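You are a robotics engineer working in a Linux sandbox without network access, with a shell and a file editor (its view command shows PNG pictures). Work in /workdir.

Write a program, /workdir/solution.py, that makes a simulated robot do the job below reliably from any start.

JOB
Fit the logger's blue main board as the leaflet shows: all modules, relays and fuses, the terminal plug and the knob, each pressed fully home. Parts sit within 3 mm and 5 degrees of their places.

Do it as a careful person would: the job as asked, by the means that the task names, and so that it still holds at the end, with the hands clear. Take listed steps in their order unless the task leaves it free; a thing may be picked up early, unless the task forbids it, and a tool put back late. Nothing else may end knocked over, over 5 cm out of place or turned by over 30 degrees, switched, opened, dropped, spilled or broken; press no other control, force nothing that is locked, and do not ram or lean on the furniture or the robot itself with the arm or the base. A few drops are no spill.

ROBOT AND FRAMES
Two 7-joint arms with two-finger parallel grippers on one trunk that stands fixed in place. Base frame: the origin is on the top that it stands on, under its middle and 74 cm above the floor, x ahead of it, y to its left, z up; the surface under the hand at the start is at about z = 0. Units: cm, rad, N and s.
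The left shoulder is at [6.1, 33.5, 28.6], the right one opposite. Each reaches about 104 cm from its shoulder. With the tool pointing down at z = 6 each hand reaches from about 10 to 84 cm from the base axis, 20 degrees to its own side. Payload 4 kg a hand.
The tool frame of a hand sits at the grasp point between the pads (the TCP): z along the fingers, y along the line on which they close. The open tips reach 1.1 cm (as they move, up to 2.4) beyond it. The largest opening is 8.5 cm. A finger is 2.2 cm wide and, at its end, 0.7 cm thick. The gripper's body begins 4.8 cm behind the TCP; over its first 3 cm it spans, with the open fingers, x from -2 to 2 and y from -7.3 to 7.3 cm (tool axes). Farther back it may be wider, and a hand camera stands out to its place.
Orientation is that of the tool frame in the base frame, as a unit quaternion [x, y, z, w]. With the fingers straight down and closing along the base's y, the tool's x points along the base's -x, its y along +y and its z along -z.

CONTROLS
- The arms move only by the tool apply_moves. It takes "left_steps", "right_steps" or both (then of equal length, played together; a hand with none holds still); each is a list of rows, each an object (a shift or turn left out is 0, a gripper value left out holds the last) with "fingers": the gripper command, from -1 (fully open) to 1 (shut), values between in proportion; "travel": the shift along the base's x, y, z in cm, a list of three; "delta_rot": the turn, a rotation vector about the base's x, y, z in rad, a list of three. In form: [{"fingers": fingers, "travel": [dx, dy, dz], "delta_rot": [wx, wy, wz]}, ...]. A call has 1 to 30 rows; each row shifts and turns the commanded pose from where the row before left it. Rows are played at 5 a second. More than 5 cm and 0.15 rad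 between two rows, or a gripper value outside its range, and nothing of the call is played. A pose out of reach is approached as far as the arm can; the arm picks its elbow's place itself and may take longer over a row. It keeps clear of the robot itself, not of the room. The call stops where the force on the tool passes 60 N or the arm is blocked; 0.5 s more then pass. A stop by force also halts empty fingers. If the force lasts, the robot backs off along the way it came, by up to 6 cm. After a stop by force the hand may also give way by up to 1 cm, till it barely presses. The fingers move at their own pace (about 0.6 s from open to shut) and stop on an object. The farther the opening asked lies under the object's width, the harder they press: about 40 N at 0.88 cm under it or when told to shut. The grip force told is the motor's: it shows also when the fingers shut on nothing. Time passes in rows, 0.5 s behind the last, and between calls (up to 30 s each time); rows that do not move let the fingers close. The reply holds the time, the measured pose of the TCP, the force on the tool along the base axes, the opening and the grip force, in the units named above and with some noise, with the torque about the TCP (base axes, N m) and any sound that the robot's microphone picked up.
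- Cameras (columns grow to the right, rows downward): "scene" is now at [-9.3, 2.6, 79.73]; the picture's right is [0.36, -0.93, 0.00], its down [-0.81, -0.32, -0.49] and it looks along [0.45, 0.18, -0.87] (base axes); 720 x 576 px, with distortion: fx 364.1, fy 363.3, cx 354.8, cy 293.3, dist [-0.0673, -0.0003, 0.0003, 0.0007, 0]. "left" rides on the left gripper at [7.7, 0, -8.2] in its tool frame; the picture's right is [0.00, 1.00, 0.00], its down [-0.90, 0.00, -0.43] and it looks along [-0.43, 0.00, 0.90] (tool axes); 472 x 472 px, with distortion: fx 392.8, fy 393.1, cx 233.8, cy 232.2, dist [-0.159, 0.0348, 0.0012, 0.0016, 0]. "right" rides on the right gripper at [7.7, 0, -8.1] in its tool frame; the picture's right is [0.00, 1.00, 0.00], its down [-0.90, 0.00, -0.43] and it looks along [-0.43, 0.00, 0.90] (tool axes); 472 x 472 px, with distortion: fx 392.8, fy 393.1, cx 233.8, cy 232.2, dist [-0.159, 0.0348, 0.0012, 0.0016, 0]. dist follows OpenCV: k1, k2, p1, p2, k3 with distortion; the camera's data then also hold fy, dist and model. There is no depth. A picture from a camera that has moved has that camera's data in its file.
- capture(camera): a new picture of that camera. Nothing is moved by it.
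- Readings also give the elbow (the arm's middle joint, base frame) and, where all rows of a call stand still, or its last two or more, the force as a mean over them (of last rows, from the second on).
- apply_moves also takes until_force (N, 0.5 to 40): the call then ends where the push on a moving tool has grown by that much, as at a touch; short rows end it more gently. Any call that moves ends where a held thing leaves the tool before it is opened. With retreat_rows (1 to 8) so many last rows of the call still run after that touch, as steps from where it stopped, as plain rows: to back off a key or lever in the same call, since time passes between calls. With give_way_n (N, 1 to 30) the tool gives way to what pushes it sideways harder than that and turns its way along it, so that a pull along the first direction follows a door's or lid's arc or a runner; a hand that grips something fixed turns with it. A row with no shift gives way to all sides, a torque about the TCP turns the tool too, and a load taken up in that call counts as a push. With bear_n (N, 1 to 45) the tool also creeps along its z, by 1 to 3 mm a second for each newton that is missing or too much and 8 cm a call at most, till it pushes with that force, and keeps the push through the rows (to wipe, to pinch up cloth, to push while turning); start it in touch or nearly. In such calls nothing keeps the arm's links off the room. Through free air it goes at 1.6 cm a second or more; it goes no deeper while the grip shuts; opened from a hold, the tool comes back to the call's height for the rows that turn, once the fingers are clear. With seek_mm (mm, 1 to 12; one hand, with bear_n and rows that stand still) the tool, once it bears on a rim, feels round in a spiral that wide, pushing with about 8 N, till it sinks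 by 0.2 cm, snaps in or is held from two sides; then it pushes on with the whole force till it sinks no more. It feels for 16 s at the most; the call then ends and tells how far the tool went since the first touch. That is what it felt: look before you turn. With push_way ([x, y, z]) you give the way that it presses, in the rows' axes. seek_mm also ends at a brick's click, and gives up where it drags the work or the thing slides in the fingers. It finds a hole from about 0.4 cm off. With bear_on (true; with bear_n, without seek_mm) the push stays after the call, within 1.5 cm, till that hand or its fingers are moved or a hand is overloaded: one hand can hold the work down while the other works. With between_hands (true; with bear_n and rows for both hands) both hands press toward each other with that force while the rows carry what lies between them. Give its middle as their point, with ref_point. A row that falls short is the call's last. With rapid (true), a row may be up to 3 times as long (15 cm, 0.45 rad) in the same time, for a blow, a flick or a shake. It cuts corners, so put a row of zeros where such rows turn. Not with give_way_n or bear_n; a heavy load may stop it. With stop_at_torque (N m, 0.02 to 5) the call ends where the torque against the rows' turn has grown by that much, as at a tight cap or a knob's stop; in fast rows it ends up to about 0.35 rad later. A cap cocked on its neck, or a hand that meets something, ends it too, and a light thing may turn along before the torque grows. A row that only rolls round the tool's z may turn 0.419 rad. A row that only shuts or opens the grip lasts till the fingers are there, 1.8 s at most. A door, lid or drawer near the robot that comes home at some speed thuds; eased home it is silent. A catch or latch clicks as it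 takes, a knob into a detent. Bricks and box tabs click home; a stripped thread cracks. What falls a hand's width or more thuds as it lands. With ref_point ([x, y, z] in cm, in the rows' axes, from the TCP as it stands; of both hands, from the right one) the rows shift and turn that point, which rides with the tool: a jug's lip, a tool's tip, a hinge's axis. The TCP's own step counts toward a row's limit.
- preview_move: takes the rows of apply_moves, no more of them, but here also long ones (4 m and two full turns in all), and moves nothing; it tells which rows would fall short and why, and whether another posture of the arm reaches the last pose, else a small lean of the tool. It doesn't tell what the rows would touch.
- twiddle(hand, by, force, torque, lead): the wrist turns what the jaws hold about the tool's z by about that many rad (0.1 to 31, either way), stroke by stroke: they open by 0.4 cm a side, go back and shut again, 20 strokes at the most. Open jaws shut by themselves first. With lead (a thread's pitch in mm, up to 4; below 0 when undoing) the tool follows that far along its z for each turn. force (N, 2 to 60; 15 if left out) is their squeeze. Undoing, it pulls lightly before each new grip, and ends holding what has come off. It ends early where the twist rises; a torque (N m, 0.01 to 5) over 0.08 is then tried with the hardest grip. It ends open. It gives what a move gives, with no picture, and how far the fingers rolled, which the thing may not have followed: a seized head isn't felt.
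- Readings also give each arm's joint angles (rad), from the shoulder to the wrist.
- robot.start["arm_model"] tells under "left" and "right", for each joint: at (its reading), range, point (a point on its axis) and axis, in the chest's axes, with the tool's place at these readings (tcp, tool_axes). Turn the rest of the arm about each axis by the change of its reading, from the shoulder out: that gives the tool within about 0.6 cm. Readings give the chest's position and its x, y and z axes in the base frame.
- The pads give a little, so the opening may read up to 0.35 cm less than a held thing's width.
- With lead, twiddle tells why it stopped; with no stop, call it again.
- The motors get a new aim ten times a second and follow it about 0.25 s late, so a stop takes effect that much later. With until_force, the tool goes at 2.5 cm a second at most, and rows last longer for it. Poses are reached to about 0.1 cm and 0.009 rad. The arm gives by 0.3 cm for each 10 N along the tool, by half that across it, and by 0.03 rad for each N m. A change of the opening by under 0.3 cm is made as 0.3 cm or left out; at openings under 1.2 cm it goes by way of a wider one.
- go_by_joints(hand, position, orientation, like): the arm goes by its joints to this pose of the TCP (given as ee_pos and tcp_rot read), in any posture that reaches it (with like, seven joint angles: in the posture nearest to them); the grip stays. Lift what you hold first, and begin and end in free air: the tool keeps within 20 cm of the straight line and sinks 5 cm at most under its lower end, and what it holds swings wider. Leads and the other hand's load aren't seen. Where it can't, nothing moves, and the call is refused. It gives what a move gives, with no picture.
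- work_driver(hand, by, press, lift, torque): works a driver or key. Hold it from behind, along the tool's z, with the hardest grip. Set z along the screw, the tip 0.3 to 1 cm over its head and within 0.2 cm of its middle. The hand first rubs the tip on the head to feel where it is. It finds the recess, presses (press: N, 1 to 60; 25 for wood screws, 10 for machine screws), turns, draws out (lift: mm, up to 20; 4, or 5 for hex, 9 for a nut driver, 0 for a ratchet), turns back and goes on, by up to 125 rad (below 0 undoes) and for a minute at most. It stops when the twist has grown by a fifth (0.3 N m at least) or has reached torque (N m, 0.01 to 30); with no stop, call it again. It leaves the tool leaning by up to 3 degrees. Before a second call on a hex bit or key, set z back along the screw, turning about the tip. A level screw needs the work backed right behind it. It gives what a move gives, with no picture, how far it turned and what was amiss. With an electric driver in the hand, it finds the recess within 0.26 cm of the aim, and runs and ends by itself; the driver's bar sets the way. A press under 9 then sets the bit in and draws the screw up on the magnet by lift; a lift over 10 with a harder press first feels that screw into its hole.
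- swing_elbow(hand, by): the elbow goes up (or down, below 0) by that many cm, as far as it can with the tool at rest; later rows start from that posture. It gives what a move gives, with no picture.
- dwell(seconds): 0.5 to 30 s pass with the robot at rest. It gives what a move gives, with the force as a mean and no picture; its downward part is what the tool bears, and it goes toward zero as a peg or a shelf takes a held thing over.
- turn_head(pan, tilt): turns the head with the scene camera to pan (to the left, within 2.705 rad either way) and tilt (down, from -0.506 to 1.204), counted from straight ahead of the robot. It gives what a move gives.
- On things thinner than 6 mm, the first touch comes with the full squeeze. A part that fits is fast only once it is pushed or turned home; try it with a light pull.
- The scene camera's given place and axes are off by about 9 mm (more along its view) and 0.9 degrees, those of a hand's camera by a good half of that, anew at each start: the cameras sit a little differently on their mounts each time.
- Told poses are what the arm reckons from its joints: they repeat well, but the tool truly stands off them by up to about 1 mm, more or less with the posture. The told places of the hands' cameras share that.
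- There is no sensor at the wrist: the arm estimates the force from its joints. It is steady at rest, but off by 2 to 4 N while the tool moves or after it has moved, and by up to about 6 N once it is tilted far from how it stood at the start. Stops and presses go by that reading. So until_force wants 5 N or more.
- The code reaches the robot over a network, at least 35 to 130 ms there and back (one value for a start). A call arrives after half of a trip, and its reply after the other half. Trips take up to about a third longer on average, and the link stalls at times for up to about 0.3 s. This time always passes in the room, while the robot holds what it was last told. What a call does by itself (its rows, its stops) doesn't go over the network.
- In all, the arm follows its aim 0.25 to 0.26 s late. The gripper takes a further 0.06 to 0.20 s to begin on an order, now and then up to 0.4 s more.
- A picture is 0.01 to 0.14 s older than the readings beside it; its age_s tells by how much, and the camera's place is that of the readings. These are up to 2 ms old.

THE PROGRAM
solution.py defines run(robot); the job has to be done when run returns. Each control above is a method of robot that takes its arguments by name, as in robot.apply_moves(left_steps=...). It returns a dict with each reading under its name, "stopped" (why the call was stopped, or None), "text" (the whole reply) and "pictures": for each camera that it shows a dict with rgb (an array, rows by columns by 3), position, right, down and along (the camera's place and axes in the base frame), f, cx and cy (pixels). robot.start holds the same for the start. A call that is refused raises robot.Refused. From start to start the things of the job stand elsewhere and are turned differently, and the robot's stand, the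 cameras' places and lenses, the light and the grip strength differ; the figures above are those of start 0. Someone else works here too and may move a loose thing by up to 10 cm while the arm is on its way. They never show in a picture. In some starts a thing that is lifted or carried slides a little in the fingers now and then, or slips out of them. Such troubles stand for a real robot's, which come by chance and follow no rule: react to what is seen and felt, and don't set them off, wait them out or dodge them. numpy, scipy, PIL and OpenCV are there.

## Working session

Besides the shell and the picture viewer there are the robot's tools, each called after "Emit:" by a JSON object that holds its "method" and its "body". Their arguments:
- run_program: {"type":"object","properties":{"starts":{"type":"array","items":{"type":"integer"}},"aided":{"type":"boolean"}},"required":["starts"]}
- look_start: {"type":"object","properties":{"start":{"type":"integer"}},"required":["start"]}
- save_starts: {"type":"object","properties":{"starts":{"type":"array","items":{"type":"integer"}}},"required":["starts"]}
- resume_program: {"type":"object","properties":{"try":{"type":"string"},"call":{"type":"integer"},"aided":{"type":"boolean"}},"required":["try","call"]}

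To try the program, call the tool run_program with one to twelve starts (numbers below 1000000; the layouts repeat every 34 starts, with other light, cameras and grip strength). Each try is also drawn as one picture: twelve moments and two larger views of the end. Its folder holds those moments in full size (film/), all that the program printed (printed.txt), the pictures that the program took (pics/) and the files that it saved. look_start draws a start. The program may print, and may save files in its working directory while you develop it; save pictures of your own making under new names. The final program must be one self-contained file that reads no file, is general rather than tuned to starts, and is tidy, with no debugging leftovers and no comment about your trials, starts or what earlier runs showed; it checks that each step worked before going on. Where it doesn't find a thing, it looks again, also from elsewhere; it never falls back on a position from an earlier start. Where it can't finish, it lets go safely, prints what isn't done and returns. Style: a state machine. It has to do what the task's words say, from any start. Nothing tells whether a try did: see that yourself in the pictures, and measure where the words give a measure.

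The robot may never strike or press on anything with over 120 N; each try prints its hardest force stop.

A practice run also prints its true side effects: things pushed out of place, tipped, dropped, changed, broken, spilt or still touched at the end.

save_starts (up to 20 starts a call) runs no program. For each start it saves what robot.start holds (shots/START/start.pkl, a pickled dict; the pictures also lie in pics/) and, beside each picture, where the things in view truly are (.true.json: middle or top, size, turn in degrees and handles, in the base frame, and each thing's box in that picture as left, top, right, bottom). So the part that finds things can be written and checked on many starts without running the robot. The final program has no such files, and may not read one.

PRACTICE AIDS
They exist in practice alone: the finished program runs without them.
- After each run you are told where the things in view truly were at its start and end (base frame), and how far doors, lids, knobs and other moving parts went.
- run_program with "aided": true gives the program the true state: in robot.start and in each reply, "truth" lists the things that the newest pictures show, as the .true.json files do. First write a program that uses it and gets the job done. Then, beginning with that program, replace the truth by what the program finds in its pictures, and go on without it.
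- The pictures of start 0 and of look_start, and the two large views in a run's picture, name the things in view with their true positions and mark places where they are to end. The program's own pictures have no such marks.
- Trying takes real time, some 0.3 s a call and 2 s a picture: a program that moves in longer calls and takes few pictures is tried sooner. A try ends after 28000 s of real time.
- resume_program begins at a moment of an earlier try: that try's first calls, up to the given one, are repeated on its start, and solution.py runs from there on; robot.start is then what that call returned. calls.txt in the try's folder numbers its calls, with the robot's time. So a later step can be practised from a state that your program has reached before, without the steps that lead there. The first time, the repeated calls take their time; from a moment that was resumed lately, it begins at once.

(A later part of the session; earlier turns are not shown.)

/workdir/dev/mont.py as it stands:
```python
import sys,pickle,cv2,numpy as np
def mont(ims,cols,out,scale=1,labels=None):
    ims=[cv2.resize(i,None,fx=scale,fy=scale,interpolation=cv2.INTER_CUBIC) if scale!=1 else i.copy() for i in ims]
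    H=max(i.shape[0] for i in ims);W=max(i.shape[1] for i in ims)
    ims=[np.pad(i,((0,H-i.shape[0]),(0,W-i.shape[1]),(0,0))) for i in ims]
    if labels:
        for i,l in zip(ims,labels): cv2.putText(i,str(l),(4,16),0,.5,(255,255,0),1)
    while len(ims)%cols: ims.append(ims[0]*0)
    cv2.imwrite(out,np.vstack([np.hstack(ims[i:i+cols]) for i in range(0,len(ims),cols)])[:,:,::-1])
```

```bash
cd /workdir; cat src/40_arm.py; cat dev/lib.py dev/gather.py dev/exp1.py
```

```text
# ---------------------------------------------------------------------------- arms and routes

FULL_OPENING = 8.5
JOINT_MARGIN = 0.07
SWIVELS = np.linspace(-1.5, 1.5, 13)


def tip_reach(width):
    """How far the finger tips stand beyond the TCP at this opening."""
    return np.sqrt(5.715 ** 2 - (width / 2 - 0.6) ** 2) - 3.3


def finger_boxes(width, widest=None):
    """Pads and their backs in the tool frame; with widest, all that they sweep up to that opening."""
    inner, outer = width / 2, (widest or width) / 2
    tip, root = tip_reach(width), tip_reach(2 * outer) - 3.75
    return Boxes.of([(-x, x, side * (inner + y0), side * (outer + y1), root, tip - short)
                     for x, y0, y1, short in ((1.1, 0, 0.65, 0), (0.75, 0.65, 1.25, 0.65))
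                     for side in (-1, 1)])


def body_boxes(width):
    """The rest of the gripper with its cameras, in the tool frame."""
    half, root = width / 2, tip_reach(width) - 3.75
    knuckle = 6.2 + 0.17 * width
    return Boxes.of([(-1.45, 1.45, side * (half - 0.1), side * (half + 1.6), -5.0, root) for side in (-1, 1)]
                    + [(-1.4, 1.4, -half - 3.4, half + 3.4, -5.0, root - 0.6),
                       (-2.0, 2.0, -knuckle, knuckle, -9.6, -4.8),
                       (-3.8, 3.8, -3.8, 3.8, -17.0, -9.8),
                       (-5.7, -3.0, -1.6, 1.6, -12.2, -8.1),
                       (5.6, 10.0, -1.6, 1.6, -12.0, -8.0),
                       (3.0, 7.6, -4.7, 4.7, -17.2, -13.6)])


def hand_boxes(width, margin, finger_margin=None, widest=None):
    fingers = finger_boxes(width, widest).grown(margin if finger_margin is None else finger_margin)
    return Boxes.join([fingers, body_boxes(widest or width).grown(margin)])


def ball_chain(a, b, radius, count):
    return [(*(np.add(a, np.subtract(b, a) * k)), radius) for k in np.linspace(0, 1, count)]


MAST = np.array(ball_chain((0, 0, 1), (0, 0, 3), 5.0, 2) + ball_chain((-9, 0, 9.3), (5.8, 0, 9.3), 2.7, 8)
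                + ball_chain((0, 0, 10), (-17, 0, 76), 2.5, 24) + [(-14, 0, 80, 9.0)])

# Balls that cover an arm: (joint, next joint, share of the way between them, radius).
LIMBS = np.array([(1, 3, 0.0, 6.2)] + [(1, 3, k, 5.2) for k in np.linspace(0.14, 0.86, 6)]
                 + [(3, 5, 0.0, 6.4)] + [(3, 5, k, 4.6) for k in np.linspace(0.17, 0.83, 5)]
                 + [(5, 7, 0.0, 5.2), (5, 7, 0.16, 4.8), (5, 7, 0.3, 4.2), (5, 7, 0.42, 4.0)])
UPPER_ARM, WRIST = slice(0, 5), slice(12, None)


class Chain:
    """Kinematics of one arm; all methods work on many postures at once."""

    def __init__(self, model, chest):
        points = np.vstack([model["point"], model["tcp"]]) + chest
        axes, tool = np.array(model["axis"]), np.array(model["tool_axes"]).T
        for i, angle in enumerate(model["at"]):
            back = turn(-unit(axes[i]) * angle)
            points[i + 1:] = (points[i + 1:] - points[i]) @ back.T + points[i]
            axes[i + 1:], tool = axes[i + 1:] @ back.T, back @ tool
        self.points, self.axes, self.tool = points, np.round(axes), np.round(tool)
        self.low, self.high = np.array(model["range"]).T
        self.shoulder = np.r_[points[0, :2], points[1, 2]]
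        self.upper, self.fore, self.hand = np.diff(points[[1, 3, 5, 7], 2])
        self.column = np.array(ball_chain(self.shoulder * (1, 1, 0), self.shoulder - 7 * EZ, 4.9, 8))

    def forward(self, q):
        """Joint places (the last is the TCP), joint axes and tool poses."""
        q = np.atleast_2d(q)
        rotation = np.tile(np.eye(3), (len(q), 1, 1))
        places, axes = np.empty((len(q), 8, 3)), np.empty((len(q), 7, 3))
        places[:, 0] = self.points[0]
        for i, axis in enumerate(self.axes):
            k, angle = np.cross(np.eye(3), axis), q[:, i, None, None]
            axes[:, i] = rotation @ axis
            rotation = rotation @ (np.eye(3) + np.sin(angle) * k + (1 - np.cos(angle)) * (k @ k))
            places[:, i + 1] = places[:, i] + rotation @ (self.points[i + 1] - self.points[i])
        tools = np.tile(np.eye(4), (len(q), 1, 1))
        tools[:, :3, :3], tools[:, :3, 3] = rotation @ self.tool, places[:, 7]
        return places, axes, tools

    def tool_pose(self, q):
        return self.forward(q)[2][0]

    def balls(self, places):
        a, b = places[:, LIMBS[:, 0].astype(int)], places[:, LIMBS[:, 1].astype(int)]
        return a + (b - a) * LIMBS[:, 2:3]

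    def slack(self, q):
        return np.minimum(q - self.low, self.high - q).min(-1) - JOINT_MARGIN

    def refine(self, q, target, rounds=3):
        """Moves postures onto tool poses by the least change; tells which of them arrive."""
        q = np.array(q, float, ndmin=2)
        for left in range(rounds, -1, -1):
            places, axes, tools = self.forward(q)
            swing = turn_vector(target[..., :3, :3] @ tools[:, :3, :3].transpose(0, 2, 1))
            error = np.hstack([target[..., :3, 3] - places[:, 7], 30 * swing])
            if left:
                rows = np.concatenate([np.cross(axes, places[:, 7:] - places[:, :7]), 30 * axes], 2)
                square = rows.transpose(0, 2, 1) @ rows + np.eye(6)
                q += (rows @ np.linalg.solve(square, error[:, :, None]))[:, :, 0]
        return q, (np.linalg.norm(error, axis=1) < 0.1) & (self.slack(q) > 0)

    def postures(self, target):
        """Postures that put the tool at a pose, over elbow swivels and both kinds of shoulder and wrist."""
        wrist = target[:3, 3] - target[:3, 2] * self.hand - self.shoulder
        span = np.linalg.norm(wrist)
        bend = np.arccos(np.clip((span ** 2 - self.upper ** 2 - self.fore ** 2)
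                                 / (2 * self.upper * self.fore), -1, 1))
        if not 0.25 < bend < self.high[3] - JOINT_MARGIN:
            return np.empty((0, 7))
        line = wrist / span
        along = (self.upper ** 2 - self.fore ** 2 + span ** 2) / (2 * span)
        up = unit(EZ - line * line[2])
        circle = np.outer(np.cos(SWIVELS), up) + np.outer(np.sin(SWIVELS), np.cross(line, up))
        elbow = line * along + np.sqrt(self.upper ** 2 - along ** 2) * circle
        upper, fore = unit(elbow), unit(wrist - elbow)
        hinge = unit(np.cross(upper, fore))
        shoulder_turn = np.stack([np.cross(hinge, upper), hinge, upper], 2)
        wrist_turn = np.stack([np.cross(hinge, fore), hinge, fore], 1) @ target[:3, :3] @ self.tool.T

        def angles(m, sign):
            return np.c_[np.arctan2(sign * m[:, 1, 2], sign * m[:, 0, 2]),
                         sign * np.arccos(np.clip(m[:, 2, 2], -1, 1)),
                         np.arctan2(sign * m[:, 2, 1], -sign * m[:, 2, 0])]

        q = np.vstack([np.c_[angles(shoulder_turn, a), np.full(len(SWIVELS), bend), angles(wrist_turn, b)]
                       for a in (1, -1) for b in (1, -1)]) * self.axes.sum(1)
        q, arrived = self.refine(q, target)
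        return q[arrived]

    def strain(self, q):
        """How awkward postures are: low elbow, joints near their ends, twisted or straight wrist."""
        elbow = self.forward(q)[0][:, 3, 2]
        return ((self.shoulder[2] + self.upper - elbow) * 0.04 + 4 * np.maximum(0.2 - self.slack(q), 0)
                + 0.6 * np.maximum(np.abs(q[:, 4]) - 1.6, 0) + 4 * np.maximum(0.35 - np.abs(q[:, 5]), 0)
                + 2 * np.maximum(0.6 - q[:, 3], 0))


class Space:
    """What one arm has to keep clear of: boxes for the room, balls for the rest of the robot."""

    ARM_MARGIN, BODY_MARGIN = 1.2, 0.8

    def __init__(self, chain, boxes, balls):
        self.chain, self.boxes = chain, boxes
        self.balls = np.vstack([balls, MAST])
        self.large = boxes[boxes.corners()[:, :, 2].max(1) > 6]

    def hand_gap(self, tools, shape, enough=1.0):
        """For each tool pose, how far boxes in the tool frame stay from everything (at most enough)."""
        tools = np.reshape(tools, (-1, 4, 4))
        rotations, origins = tools[:, :3, :3], tools[:, :3, 3]
        placed = Boxes(shape.middle @ rotations.transpose(0, 2, 1) + origins[:, None],
                       rotations[:, None] @ shape.axes, np.tile(shape.half, (len(tools), 1)))
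        gap = placed.middle[:, 2] - (np.abs(placed.axes[:, 2]) * placed.half).sum(1)
        reach = np.linalg.norm(placed.half, axis=1)[:, None] + enough
        mine, theirs = np.nonzero(self.boxes.distance(placed.middle) < reach)
        if len(mine):
            np.minimum.at(gap, mine, placed[mine].separation(self.boxes[theirs]))
        gap = np.minimum(gap.reshape(len(tools), -1).min(1), enough)
        balls = np.vstack([self.balls, self.chain.column])
        local = (balls[:, :3] - origins[:, None]) @ rotations
        which, ball = np.nonzero(np.linalg.norm(local + 8 * EZ, axis=2) < 16 + balls[:, 3])
        if len(which):
            np.minimum.at(gap, which, shape.distance(local[which, ball]).min(1) - balls[ball, 3] - self.BODY_MARGIN)
        return gap

    def arm_gap(self, q, shape):
        """For each posture, how far the links stay from everything, and the hand from its own arm."""
        places, _, tools = self.chain.forward(q)
        middles, radii = self.chain.balls(places), LIMBS[:, 3]
        moving = middles[:, 2:]
        room = np.minimum(self.large.distance(moving.reshape(-1, 3)).min(1, initial=np.inf).reshape(len(places), -1),
                          moving[:, :, 2] - 3)
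        gaps = [room - radii[2:] - self.ARM_MARGIN]
        for mine, size, theirs, other in ((middles, radii, self.balls[None, :, :3], self.balls[:, 3]),
                                          (middles[:, WRIST], radii[WRIST], self.chain.column[None, :, :3], 4.9),
                                          (middles[:, WRIST], radii[WRIST], middles[:, UPPER_ARM], radii[UPPER_ARM])):
            square = ((mine ** 2).sum(2)[:, :, None] + (theirs ** 2).sum(2)[:, None]
                      - 2 * mine @ theirs.transpose(0, 2, 1))
            gaps.append((np.sqrt(np.abs(square)) - other).min(2) - size - self.ARM_MARGIN)
        local = (middles[:, UPPER_ARM] - places[:, 7:]) @ tools[:, :3, :3]
        gaps.append(shape.distance(local.reshape(-1, 3)).min(1).reshape(len(places), -1)
                    - radii[UPPER_ARM] - self.BODY_MARGIN)
        return np.hstack(gaps).min(1)

    def free(self, q, shape):
        q = np.atleast_2d(q)
        good = self.arm_gap(q, shape) > 0
        if good.any():
            good[good] = self.hand_gap(self.chain.forward(q[good])[2], shape, 0.1) > 0
        return good

    def postures(self, tools, shape):
        """Postures at the first tool pose from which the arm can pass on to the others, with their strain."""
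        first = self.chain.postures(tools[0])
        q, cost = first, np.zeros(len(first))
        for index, tool in enumerate(tools):
            if not len(q):
                break
            good = np.ones(len(q), bool)
            if index:
                after, good = self.chain.refine(q, tool)
                q, good = after, good & (np.abs(after - q).max(1) < 0.7)
            gap = self.arm_gap(q, shape)
            good &= gap > 0
            cost = np.maximum(cost, self.chain.strain(q) + 0.3 * np.maximum(3 - gap, 0))
            first, q, cost = first[good], q[good], cost[good]
        return first, cost


def between(a, b, step):
    count = int(np.ceil(np.abs(b - a).max() / step)) + 1
    return np.linspace(a, b, max(count, 2))


class Router:
    """Finds joint waypoints from one posture to another; allowed() may narrow down the tool poses."""

    def __init__(self, space, shape, allowed=None):
        self.space, self.chain, self.shape, self.allowed = space, space.chain, shape, allowed
        self.random = np.random.default_rng(0)

    def passable(self, q):
        good = self.space.free(q, self.shape)
        return good & self.allowed(self.chain.forward(q)[2]) if self.allowed else good

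    def clear(self, a, b):
        line = between(a, b, 0.03)[1:]
        return self.passable(line[len(line) // 2 % 6::6]).all() and self.passable(line).all() \
            if len(line) > 6 else self.passable(line).all()

    def route(self, start, goal, patience=400):
        """The waypoints after start, or None."""
        path = [start, goal] if self.clear(start, goal) else self.arch(start, goal) or self.grow(start, goal, patience)
        return path and self.shorten(path)[1:]

    def arch(self, start, goal):
        """Lets the tool travel straight, rising on the way only as far as it has to."""
        line = between(start, goal, 0.2)
        line = np.linspace(start, goal, max(len(line), 7))
        share = np.linspace(0, 1, len(line))[:, None]
        tools = self.chain.forward(line)[2]
        straight = tools[0, :3, 3] + share * (tools[-1, :3, 3] - tools[0, :3, 3])
        for height in (0, 4, 10, 20, 32):
            tools[:, :3, 3] = straight + height * EZ * np.minimum(4 * np.minimum(share, 1 - share), 1)
            q, arrived = self.chain.refine(line, tools, 6)
            path = [start, *q[1:-1][arrived[1:-1]], goal]
            if self.passable(np.array(path[1:])).all() and all(self.clear(*leg) for leg in zip(path, path[1:])):
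                return path
        return None

    def grow(self, start, goal, patience):
        """Two random trees that grow toward each other."""
        trees = [([start], [None]), ([goal], [None])]
        for round_ in range(patience):
            spread = 0.3 + 1.2 * round_ / patience
            aim = start + self.random.random(7) * (goal - start) + self.random.normal(0, spread, 7)
            aim = np.clip(aim, self.chain.low + 2 * JOINT_MARGIN, self.chain.high - 2 * JOINT_MARGIN)
            tip = self.extend(trees[round_ % 2], aim, 0.6)
            if tip is not None:
                other = self.extend(trees[1 - round_ % 2], tip, np.inf)
                if other is not None and np.allclose(tip, other):
                    return self.branch(trees[0])[::-1] + self.branch(trees[1])[1:]
        return None

    def extend(self, tree, aim, longest):
        nodes, parents = tree
        nearest = int(np.linalg.norm(np.array(nodes) - aim, axis=1).argmin())
        way = aim - nodes[nearest]
        line = between(nodes[nearest], nodes[nearest] + way * min(1, longest / max(np.abs(way).max(), 1e-9)), 0.04)[1:]
        done = 0
        while done < len(line):
            good = np.logical_and.accumulate(self.passable(line[done:done + 16]))
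            done += good.sum()
            if not good.all():
                break
        if done < min(3, len(line)):
            return None
        nodes.append(line[done - 1])
        parents.append(nearest)
        return nodes[-1]

    @staticmethod
    def branch(tree):
        nodes, parents = tree
        index, out = len(nodes) - 1, []
        while index is not None:
            out.append(nodes[index])
            index = parents[index]
        return out

    def shorten(self, path):
        out, at = [path[0]], 0
        while at < len(path) - 1:
            at = next((k for k in range(len(path) - 1, at + 1, -1) if self.clear(path[at], path[k])), at + 1)
            out.append(path[at])
        return out
import glob,os
def load(ns,upto='99'):
    for f in sorted(glob.glob('/workdir/src/*.py')):
        if os.path.basename(f)[:2]<=upto: exec(compile(open(f).read(),f,'exec'),ns)
import sys,pickle,time
sys.path.insert(0,'/workdir/dev')
import lib; lib.load(globals(),'49')
from base import look_pose
ALL=pickle.load(open('/workdir/dev/allt.pkl','rb'))
class G:
    def __init__(s,robot,layout):
        s.r=robot;s.last=robot.start;s.log=[]
        s.C={h:Chain(robot.start['arm_model'][h],np.array(robot.start['chest position'])) for h in('left','right')}
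        s.T={}
        for t in ALL[layout]: s.T[t['name']+('2' if t['name'] in s.T else '')]=t
        bs=[Boxes.of([(69,200,-200,200,0,200),(-100,200,62,200,0,200)])]
        for n,t in s.T.items():
            F=flat_pose(*t['centre'][:2],np.radians(t['yaw']));sx,sy,sz=t['size']
            if 'leaflet' in n: bs.append(Boxes.of([(-21,21,0,33,-15,0)]).grown(1).moved(F@pose(turn(EX*.95),(0,-9.65,0))))
            else:
                if t['tilt']>45: sy,sz=sz,sy
                bs.append(Boxes.of([(-sx/2,sx/2,-sy/2,sy/2,0,sz)]).moved(F))
        s.boxes=Boxes.join(bs)
    def q(s,h): return np.array(s.last[h+'_joint angles'])
    def space(s,h):
        o='left' if h=='right' else 'right';P,_,T=s.C[o].forward(s.q(o))
        balls=np.vstack([np.c_[s.C[o].balls(P)[0],LIMBS[:,3]],s.C[o].column,[[*carry(T[0],(1,0,-8)),10]]])
        return Space(s.C[h],s.boxes,balls)
    def goq(s,h,goal):
        t=time.time();path=Router(s.space(h),hand_boxes(s.last[h+'_width'],.8)).route(s.q(h),goal)
        if path is None: print('no route');return False
        print('route',len(path),'%.1f'%(time.time()-t))
        for w in path:
            for q in between(s.q(h),w,1.0)[1:]:
                T=s.C[h].tool_pose(q)
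                try: s.last=s.r.go_by_joints(hand=h,position=T[:3,3].tolist(),orientation=Rotation.from_matrix(T[:3,:3]).as_quat().tolist(),like=q.tolist())
                except s.r.Refused as e: print('REF',e);return False
                if s.last['stopped']: print('STOP',s.last['stopped'])
        return True
    def options(s,h,T):
        sp=s.space(h);sh=hand_boxes(s.last[h+'_width'],1.)
        if sp.hand_gap(T,sh)[0]<=0: return None
        Q,c=sp.postures([T],sh)
        if not len(Q): return None
        c=c+.5*np.abs(Q-s.q(h)).max(1);return c.min(),Q[c.argmin()]
    def view(s,h,target,along,dist,tag,hints=None):
        a=unit(np.array(along,float));best=[]
        for d in hints or ([EZ,-EZ,np.cross(a,EZ),-np.cross(a,EZ)] if abs(a[2])<.99 else [EX,EY,-EX,-EY]):
            p,R=look_pose(target,a,d,dist);o=s.options(h,pose(R,p))
            if o: best.append(o)
        if not best: print('no view',tag);return
        if s.goq(h,min(best,key=lambda o:o[0])[1]): s.cap(h,tag)
    def cap(s,h,tag):
        o=s.r.capture(camera=h);s.log.append((tag,h,o['pictures'][h],{k:v for k,v in s.last.items() if k not in('pictures','text')}))
    def park(s,h):
        q=np.array([0,0,0,1.0,0,1.5,0.]);q[0]=(-.3 if h=='left' else -.3);s.goq(h,q)
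    def save(s): pickle.dump(s.log,open('log.pkl','wb'))
from gather import *
np.set_printoptions(precision=3,suppress=True,linewidth=170)
class X(G):
    he=None
    def tool(s,h): return pose(Rotation.from_quat(s.last[h+'_tcp_rot']).as_matrix(),s.last[h+'_ee_pos'])
    def say(s,h,tag=''):
        l=s.last;print(tag,'t',l['time'],'p',np.array(l[h+'_ee_pos']),'F',l[h+'_contact_force'],l.get(h+'_mean force'),'w',l[h+'_width'],l[h+'_grip_force'],'STOP' if l['stopped'] else '',l['stopped'] or '',[x for x in l['text'].split('\n') if 'sound' in x.lower() or 'click' in x.lower()])
    def rows(s,h,rows,tag='',**kw):
        s.last=s.r.apply_moves(**{h+'_steps':rows},**kw);s.say(h,tag)
    def glide(s,h,T,step=2.,tag='',f=None,**kw):
        T0=s.tool(h);d=T[:3,3]-T0[:3,3];w=turn_vector(T[:3,:3]@T0[:3,:3].T)
        n=min(30,max(1,int(np.ceil(max(np.linalg.norm(d)/step,np.linalg.norm(w)/.1)))))
        row={'travel':(d/n).tolist(),'delta_rot':(w/n).tolist()}
        if f is not None: row['fingers']=f
        s.rows(h,[row]*n,tag,**kw);print('    err',difference(s.tool(h),T,T[:3,3]))
    def width(s,h,w): s.rows(h,[{'fingers':float(np.interp(w,[0,1.88,4.29,6.4,8.5],[1,.55,0,-.5,-1]))}],'width %.2f'%w)
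    def pic(s,h,extra=Boxes(),tag=''):
        s.cap(h,tag);return Picture(s.log[-1][2],s.he[h],blind=Boxes.join([hand_boxes(s.last[h+'_width'],.2)[:8].moved(s.tool(h)),extra]))
    def goto(s,h,T):
        o=s.options(h,T)
        if o is None: print('cannot');return False
        return s.goq(h,o[1])
    def true_pose(s,n,m):
        t=s.T[n];P=pose(turn(EZ*np.radians(t['yaw']))@turn(EX*np.radians(t['tilt'])),t['centre'])@pose(place=-m.middle)
        return raised(P,-m.boxes.moved(P).corners()[:,:,2].min())
DOWN=np.diag([-1.,1,-1])
```

```bash
cd /workdir; cat dev/ov.txt | head -120; cat dev/t_search.py; cat dev/map.py | head -80
```

```text
-- 0 [39.71, 43.6, 29.43] [36.87, 7.42, 34.28] [0.37, 1.061] [-9.3   2.6  79.73] [-0.0, -0.0, 28.58]
    blue main board [40.9, 26.6, 2.1] [24.4, 15.4, 4.3] -145.0 0 []
    display module [41.2, 56.6, 0.9] [8.0, 3.6, 1.9] 70.0 0 []
    controller module [37.1, 46.5, 0.9] [6.2, 3.0, 1.8] -58.0 0 []
    red driver module [31.3, 4.8, 1.4] [3.6, 3.6, 2.7] 144.0 0 []
    purple shunt module [6.7, 23.6, 1.0] [3.0, 2.8, 2.0] 62.0 0 []
    orange relay [28.9, 38.0, 1.1] [2.8, 2.2, 3.9] -173.0 90 []
    orange relay [18.2, 17.8, 1.1] [2.8, 2.2, 3.9] 158.0 90 []
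    red blade fuse [63.8, 32.3, 0.2] [1.9, 0.5, 1.9] -11.0 88 []
    blue blade fuse [50.7, 40.8, 0.2] [1.9, 0.5, 1.9] 107.0 88 []
    green terminal plug [23.5, 20.7, 0.8] [2.4, 1.5, 2.3] 40.0 90 []
    silver knob [18.3, 29.8, 0.9] [2.0, 2.0, 1.7] -160.0 0 []
    logger leaflet [51.6, 1.3, 13.3] [42.0, 19.3, 26.5] -137.0 0 []
    fuse stand [59.4, 48.8, 0.6] [4.4, 7.6, 1.2] -135.0 0 []
-- 1 [44.33, 12.16, 25.63] [45.52, -29.76, 24.6] [0.028, 1.096] [-9.09  0.19 79.47] [-0.01, -0.01, 28.58]
    blue main board [25.8, 3.4, 2.1] [24.4, 15.4, 4.3] 93.0 0 []
    display module [23.1, 33.9, 0.9] [8.0, 3.6, 1.9] 8.0 0 []
    controller module [11.8, 20.0, 0.9] [6.2, 3.0, 1.8] -168.0 0 []
    red driver module [33.1, -30.9, 1.4] [3.6, 3.6, 2.7] -114.0 0 []
    purple shunt module [27.2, -39.2, 1.0] [3.0, 2.8, 2.0] 161.0 0 []
    orange relay [23.5, -13.1, 1.1] [2.8, 2.2, 3.9] 67.0 90 []
    orange relay [22.0, -31.3, 1.1] [2.8, 2.2, 3.9] 56.0 90 []
    red blade fuse [48.8, 31.3, 0.2] [1.9, 0.5, 1.9] 105.0 88 []
    blue blade fuse [17.1, 27.5, 0.2] [1.9, 0.5, 1.9] -79.0 88 []
    green terminal plug [16.5, -24.6, 0.8] [2.4, 1.5, 2.3] -82.0 90 []
    silver knob [22.4, -19.4, 0.9] [2.0, 2.0, 1.7] -155.0 0 []
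    logger leaflet [50.4, -16.9, 13.3] [42.0, 19.3, 26.5] -89.0 0 []
    fuse stand [27.5, 26.5, 0.6] [4.4, 7.6, 1.2] -90.0 0 []
-- 2 [54.11, -4.96, 29.38] [44.95, -60.28, 25.55] [-0.339, 1.148] [-9.87 -2.15 79.14] [0.0, -0.01, 28.59]
    blue main board [18.4, -9.7, 2.1] [24.4, 15.4, 4.3] -91.0 0 []
    display module [27.4, 20.1, 0.9] [8.0, 3.6, 1.9] -21.0 0 []
    controller module [11.4, 21.9, 0.9] [6.2, 3.0, 1.8] -137.0 0 []
    red driver module [31.3, 4.0, 1.4] [3.6, 3.6, 2.7] -115.0 0 []
    purple shunt module [46.4, -27.9, 1.0] [3.0, 2.8, 2.0] -28.0 0 []
    orange relay [36.0, -13.4, 1.1] [2.8, 2.2, 3.9] -31.0 90 []
    orange relay [17.1, -33.6, 1.1] [2.8, 2.2, 3.9] 7.0 90 []
    red blade fuse [17.3, 6.4, 0.2] [1.9, 0.5, 1.9] 117.0 88 []
    blue blade fuse [24.4, 8.9, 0.2] [1.9, 0.5, 1.9] -45.0 88 []
    silver knob [31.6, -30.1, 0.9] [2.0, 2.0, 1.7] 145.0 0 []
    logger leaflet [54.0, 6.7, 13.3] [42.0, 19.3, 26.5] -88.0 0 []
-- 3 [43.27, 15.77, 34.6] [40.57, -21.7, 34.87] [-0.105, 1.201] [-9.98 -0.63 78.8 ] [0.02, -0.01, 28.55]
    blue main board [22.3, -3.6, 2.1] [24.4, 15.4, 4.3] -87.0 0 []
    display module [11.0, 19.7, 0.9] [8.0, 3.6, 1.9] -73.0 0 []
    controller module [27.0, 14.1, 0.9] [6.2, 3.0, 1.8] 2.0 0 []
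    red driver module [10.2, -13.0, 1.4] [3.6, 3.6, 2.7] 164.0 0 []
    purple shunt module [5.0, -19.8, 1.0] [3.0, 2.8, 2.0] 81.0 0 []
    orange relay [15.8, -28.3, 1.1] [2.8, 2.2, 3.9] 71.0 90 []
    orange relay [7.5, -6.8, 1.1] [2.8, 2.2, 3.9] -26.0 90 []
    red blade fuse [29.2, 21.1, 0.2] [1.9, 0.5, 1.9] -51.0 88 []
    blue blade fuse [21.2, 32.5, 0.2] [1.9, 0.5, 1.9] 153.0 88 []
    green terminal plug [36.8, -32.9, 0.8] [2.4, 1.5, 2.3] 65.0 90 []
    silver knob [25.9, -25.8, 0.9] [2.0, 2.0, 1.7] -106.0 0 []
    logger leaflet [49.4, 6.0, 13.3] [42.0, 19.3, 26.5] -99.0 0 []
    fuse stand [22.5, 26.5, 0.6] [4.4, 7.6, 1.2] -90.0 0 []
-- 4 [43.0, 16.05, 27.66] [43.49, -14.96, 29.12] [0.171, 1.201] [-10.03   1.04  78.81] [-0.0, 0.01, 28.59]
    blue main board [29.7, 1.8, 2.1] [24.4, 15.4, 4.3] -85.0 0 []
    display module [35.5, 26.0, 0.9] [8.0, 3.6, 1.9] 10.0 0 []
    controller module [38.9, 47.8, 0.9] [6.2, 3.0, 1.8] -141.0 0 []
    red driver module [38.0, -36.2, 1.4] [3.6, 3.6, 2.7] -69.0 0 []
    purple shunt module [25.1, -19.3, 1.0] [3.0, 2.8, 2.0] 109.0 0 []
    orange relay [32.5, -26.6, 1.1] [2.8, 2.2, 3.9] -168.0 90 []
    orange relay [7.7, -17.7, 1.1] [2.8, 2.2, 3.9] -140.0 90 []
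    red blade fuse [24.5, 20.1, 0.2] [1.9, 0.5, 1.9] -80.0 88 []
    blue blade fuse [7.8, 7.4, 0.2] [1.9, 0.5, 1.9] 140.0 88 []
    green terminal plug [38.7, -17.4, 0.8] [2.4, 1.5, 2.3] -58.0 90 []
    silver knob [32.4, -19.0, 0.9] [2.0, 2.0, 1.7] -103.0 0 []
    logger leaflet [53.8, 2.0, 13.3] [42.0, 19.3, 26.5] -84.0 0 []
    fuse stand [27.5, 36.5, 0.6] [4.4, 7.6, 1.2] -90.0 0 []
-- 5 [42.82, 16.77, 34.0] [43.67, -14.41, 24.47] [-0.03, 1.159] [-9.59 -0.19 79.07] [0.01, 0.0, 28.57]
    blue main board [18.1, -0.3, 2.1] [24.4, 15.4, 4.3] -112.0 0 []
    display module [27.6, 20.0, 0.9] [8.0, 3.6, 1.9] 48.0 0 []
    controller module [36.8, 34.6, 0.9] [6.2, 3.0, 1.8] 151.0 0 []
    red driver module [18.8, -38.7, 1.4] [3.6, 3.6, 2.7] -84.0 0 []
    purple shunt module [11.8, -18.0, 1.0] [3.0, 2.8, 2.0] -3.0 0 []
    orange relay [30.0, -22.0, 1.1] [2.8, 2.2, 3.9] -169.0 90 []
    orange relay [3.8, -23.6, 1.1] [2.8, 2.2, 3.9] 87.0 90 []
    red blade fuse [15.5, 23.1, 0.2] [1.9, 0.5, 1.9] 143.0 88 []
    blue blade fuse [7.0, 18.3, 0.2] [1.9, 0.5, 1.9] 121.0 88 []
    green terminal plug [20.2, -26.7, 0.8] [2.4, 1.5, 2.3] 162.0 90 []
    silver knob [33.1, -9.5, 0.9] [2.0, 2.0, 1.7] -144.0 0 []
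    logger leaflet [50.6, -4.8, 13.3] [42.0, 19.3, 26.5] -79.0 0 []
    fuse stand [22.5, 31.5, 0.6] [4.4, 7.6, 1.2] -90.0 0 []
-- 6 [43.03, 16.31, 26.18] [43.22, -15.56, 30.81] [-0.11, 1.201] [-9.98 -0.66 78.8 ] [-0.0, -0.02, 28.56]
    blue main board [21.2, -1.6, 2.1] [24.4, 15.4, 4.3] 97.0 0 []
    display module [4.9, 20.1, 0.9] [8.0, 3.6, 1.9] 9.0 0 []
    controller module [24.5, 24.7, 0.9] [6.2, 3.0, 1.8] -166.0 0 []
    red driver module [34.2, -42.3, 1.4] [3.6, 3.6, 2.7] 93.0 0 []
    purple shunt module [33.9, -6.2, 1.0] [3.0, 2.8, 2.0] -127.0 0 []
    orange relay [18.1, -41.9, 1.1] [2.8, 2.2, 3.9] -141.0 90 []
    orange relay [27.0, -26.8, 1.1] [2.8, 2.2, 3.9] -146.0 90 []
    red blade fuse [37.1, 18.8, 0.2] [1.9, 0.5, 1.9] -173.0 88 []
    blue blade fuse [19.8, 35.9, 0.2] [1.9, 0.5, 1.9] 52.0 88 []
    green terminal plug [14.5, -20.0, 0.8] [2.4, 1.5, 2.3] -13.0 90 []
    silver knob [41.5, -23.2, 0.9] [2.0, 2.0, 1.7] 116.0 0 []
    logger leaflet [56.1, 3.5, 13.3] [42.0, 19.3, 26.5] -84.0 0 []
    fuse stand [27.5, 31.5, 0.6] [4.4, 7.6, 1.2] -90.0 0 []
-- 7 [42.79, 16.88, 25.28] [42.13, -18.46, 32.67] [0.005, 1.103] [-9.130e+00  4.000e-02  7.943e+01] [-0.01, 0.0, 28.58]
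    blue main board [26.9, -2.1, 2.1] [24.4, 15.4, 4.3] -90.0 0 []
    display module [13.2, 12.8, 0.9] [8.0, 3.6, 1.9] -160.0 0 []
    controller module [34.2, 28.6, 0.9] [6.2, 3.0, 1.8] -24.0 0 []
    red driver module [41.7, -31.0, 1.4] [3.6, 3.6, 2.7] -8.0 0 []
    purple shunt module [13.8, -1.1, 1.0] [3.0, 2.8, 2.0] 42.0 0 []
    orange relay [8.4, -23.5, 1.1] [2.8, 2.2, 3.9] 71.0 90 []
    orange relay [47.6, -22.1, 1.1] [2.8, 2.2, 3.9] -96.0 90 []
    red blade fuse [35.7, 46.4, 0.2] [1.9, 0.5, 1.9] 175.0 88 []
    blue blade fuse [18.7, 23.4, 0.2] [1.9, 0.5, 1.9] 79.0 88 []
    green terminal plug [34.7, -26.0, 0.8] [2.4, 1.5, 2.3] -165.0 90 []
    silver knob [31.9, -20.9, 0.9] [2.0, 2.0, 1.7] 172.0 0 []
    logger leaflet [55.8, 2.9, 13.3] [42.0, 19.3, 26.5] -86.0 0 []
    fuse stand [27.5, 36.5, 0.6] [4.4, 7.6, 1.2] -90.0 0 []
-- 8 [54.32, 0.49, 33.18] [44.84, -43.23, 29.32] [-0.307, 1.147] [-9.79 -1.96 79.15] [0.0, -0.02, 28.58]
    blue main board [25.7, -14.1, 2.1] [24.4, 15.4, 4.3] -171.0 0 []
    display module [27.3, 12.6, 0.9] [8.0, 3.6, 1.9] 55.0 0 []
    controller module [15.2, 15.5, 0.9] [6.2, 3.0, 1.8] -74.0 0 []
    purple shunt module [8.4, -3.4, 1.0] [3.0, 2.8, 2.0] -55.0 0 []
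    orange relay [35.4, -30.4, 1.1] [2.8, 2.2, 3.9] -14.0 90 []
    orange relay [33.8, -37.4, 1.1] [2.8, 2.2, 3.9] 88.0 90 []
    red blade fuse [24.1, 36.8, 0.2] [1.9, 0.5, 1.9] 94.0 88 []
    blue blade fuse [35.4, 32.3, 0.2] [1.9, 0.5, 1.9] -85.0 88 []
    green terminal plug [36.3, -46.1, 0.8] [2.4, 1.5, 2.3] 29.0 90 []
import sys,pickle,time;sys.path.insert(0,'/workdir/dev')
import lib;lib.load(globals(),'49')
from mont import mont
np.set_printoptions(precision=2,suppress=True,linewidth=170)
ALL=pickle.load(open('/workdir/dev/allt.pkl','rb'))
NAMES={'display module':'display','controller module':'controller','red driver module':'driver','purple shunt module':'shunt','orange relay':'relay','red blade fuse':'red fuse','blue blade fuse':'blue fuse','green terminal plug':'plug','silver knob':'knob','fuse stand':'stand'}
def true_pose(t,m):
    R=turn(EZ*np.radians(t['yaw']))@turn(EX*np.radians(t['tilt']));return m.laid(R,*t['centre'][:2])
def outline(im,pic,m,P,col,S=1):
    pts=carry(P,m.points);b=m.boxes.moved(P);v=b.grown(-.003).entry(pic.eye,pts-pic.eye).min(1)>1
    for p in pic.project(pts[v]): cv2.circle(im,tuple(np.round(((p+.5)*S-.5)*8).astype(int)),3,col,-1,8,3)
if __name__=='__main__':
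    for k,v in KINDS.items(): print(k,[np.round(s,2).tolist() for s in v.sides])
    ims=[];lab=[]
    for n in eval(sys.argv[1]):
        s=pickle.load(open('/workdir/shots/%d/start.pkl'%n,'rb'))
        for h in('left','right'):
            T=pose(Rotation.from_quat(s[h+'_tcp_rot']).as_matrix(),s[h+'_ee_pos'])
            pic=Picture(s['pictures'][h],blind=hand_boxes(8.5,.3)[:8].moved(T));hid=np.zeros((472,472),np.uint8);paint_boxes(hid,pic,pic.blind,1)
            tr=[]
            for t in ALL[n%34]:
                F=flat_pose(*t['centre'][:2],np.radians(t['yaw']))
                if 'leaflet' in t['name']: paint_boxes(hid,pic,Boxes.of([(-21,21,0,33,-17,0)]).grown(1.5).moved(F@pose(turn(EX*.95),(0,-9.65,0))),1)
                elif 'board' in t['name']: paint_boxes(hid,pic,BOARD.hull.grown(1).moved(F),1)
                else: tr.append((NAMES[t['name']],true_pose(t,KINDS[NAMES[t['name']]].model)))
            tr=[(k,P) for k,P in tr if pic.inside(pic.project(P[:3,3]),-10)]
            if not tr: continue
            mat=(misfit_table(0)[colour_codes(pic.smooth)]<2);hull=np.zeros_like(hid);o=cv2.morphologyEx(mat.astype(np.uint8),cv2.MORPH_OPEN,np.ones((25,25)))
            cv2.fillConvexPoly(hull,cv2.convexHull(cv2.findNonZero(o)),1)
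            ev=Evidence(pic,(hid==0)&(hull>0));t0=time.time();im=cv2.resize(np.clip(pic.rgb,0,255).astype(np.uint8),None,fx=1,fy=1)
            for k,kind in KINDS.items():
                for p in ev.seeds(kind,.8,3):
                    f=search([ev],kind,p);c=carry(f.place,kind.model.middle)
                    near=min(tr,key=lambda t:np.linalg.norm(carry(t[1],KINDS[t[0]].model.middle)-c));d=np.linalg.norm(carry(near[1],KINDS[near[0]].model.middle)-c)
                    right=near[0]==k and d<2.5
                    ang=min(np.degrees(np.linalg.norm(turn_vector((f.place@tw)[:3,:3]@near[1][:3,:3].T))) for tw in kind.twins)
                    if right or f.quality>.1: print(n,h,'%-10s'%k,'OK ' if right else 'at %s'%near[0],'d %.1f ang %3.0f gain %.1f q %.2f sup %.2f'%(d,ang,f.gain,f.quality,f.support),'' if f.sound==right else '<<<<')
                    if f.sound: outline(im,pic,kind.model,f.place,(255,255,0))
            ims.append(im);lab.append('%d %s %.1fs'%(n,h,time.time()-t0))
    mont(ims[:16],4,'/workdir/viz/a.png',1,lab)
import pickle,numpy as np,cv2
allt=pickle.load(open('dev/allt.pkl','rb'))
col={'blue main board':(200,80,0),'display module':(255,150,0),'controller module':(0,100,0),'red driver module':(0,0,180),'purple shunt module':(180,0,150),'orange relay':(0,140,255),'red blade fuse':(0,0,255),'blue blade fuse':(255,0,0),'green terminal plug':(0,200,0),'silver knob':(120,120,120),'logger leaflet':(200,200,200),'fuse stand':(80,80,80)}
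ims=[]
S=2.2
for s in range(34):
    im=np.full((220,330,3),255,np.uint8)
    P=lambda x,y:(int(165-y*S),int(190-x*S))
    for y in(33,-33): cv2.circle(im,P(6,y),int(6*S),(0,0,0),1)
    cv2.circle(im,P(0,0),int(5*S),(0,0,0),1)
    for t in sorted(allt[s],key=lambda t:-t['size'][0]):
        a=np.radians(t['yaw']);u=np.array([np.cos(a),np.sin(a)]);v=np.array([-u[1],u[0]]);c=np.array(t['centre'][:2])
        sx,sy=t['size'][0],t['size'][2 if t['tilt']>45 else 1]
        pts=np.array([P(*(c+i*u*sx/2+j*v*sy/2)) for i,j in((1,1),(1,-1),(-1,-1),(-1,1))])
        cv2.fillPoly(im,[pts],col[t['name']])
        if 'board' in t['name']: cv2.line(im,P(*c),P(*(c+v*7)),(255,255,255),2)
    cv2.putText(im,str(s),(5,20),0,.6,(0,0,0),2);cv2.rectangle(im,(0,0),(329,219),(0,0,0),1)
    ims.append(im)
ims+= [ims[0]*0]*2
cv2.imwrite('viz/map.png',np.vstack([np.hstack(ims[i:i+6]) for i in range(0,36,6)]))
```

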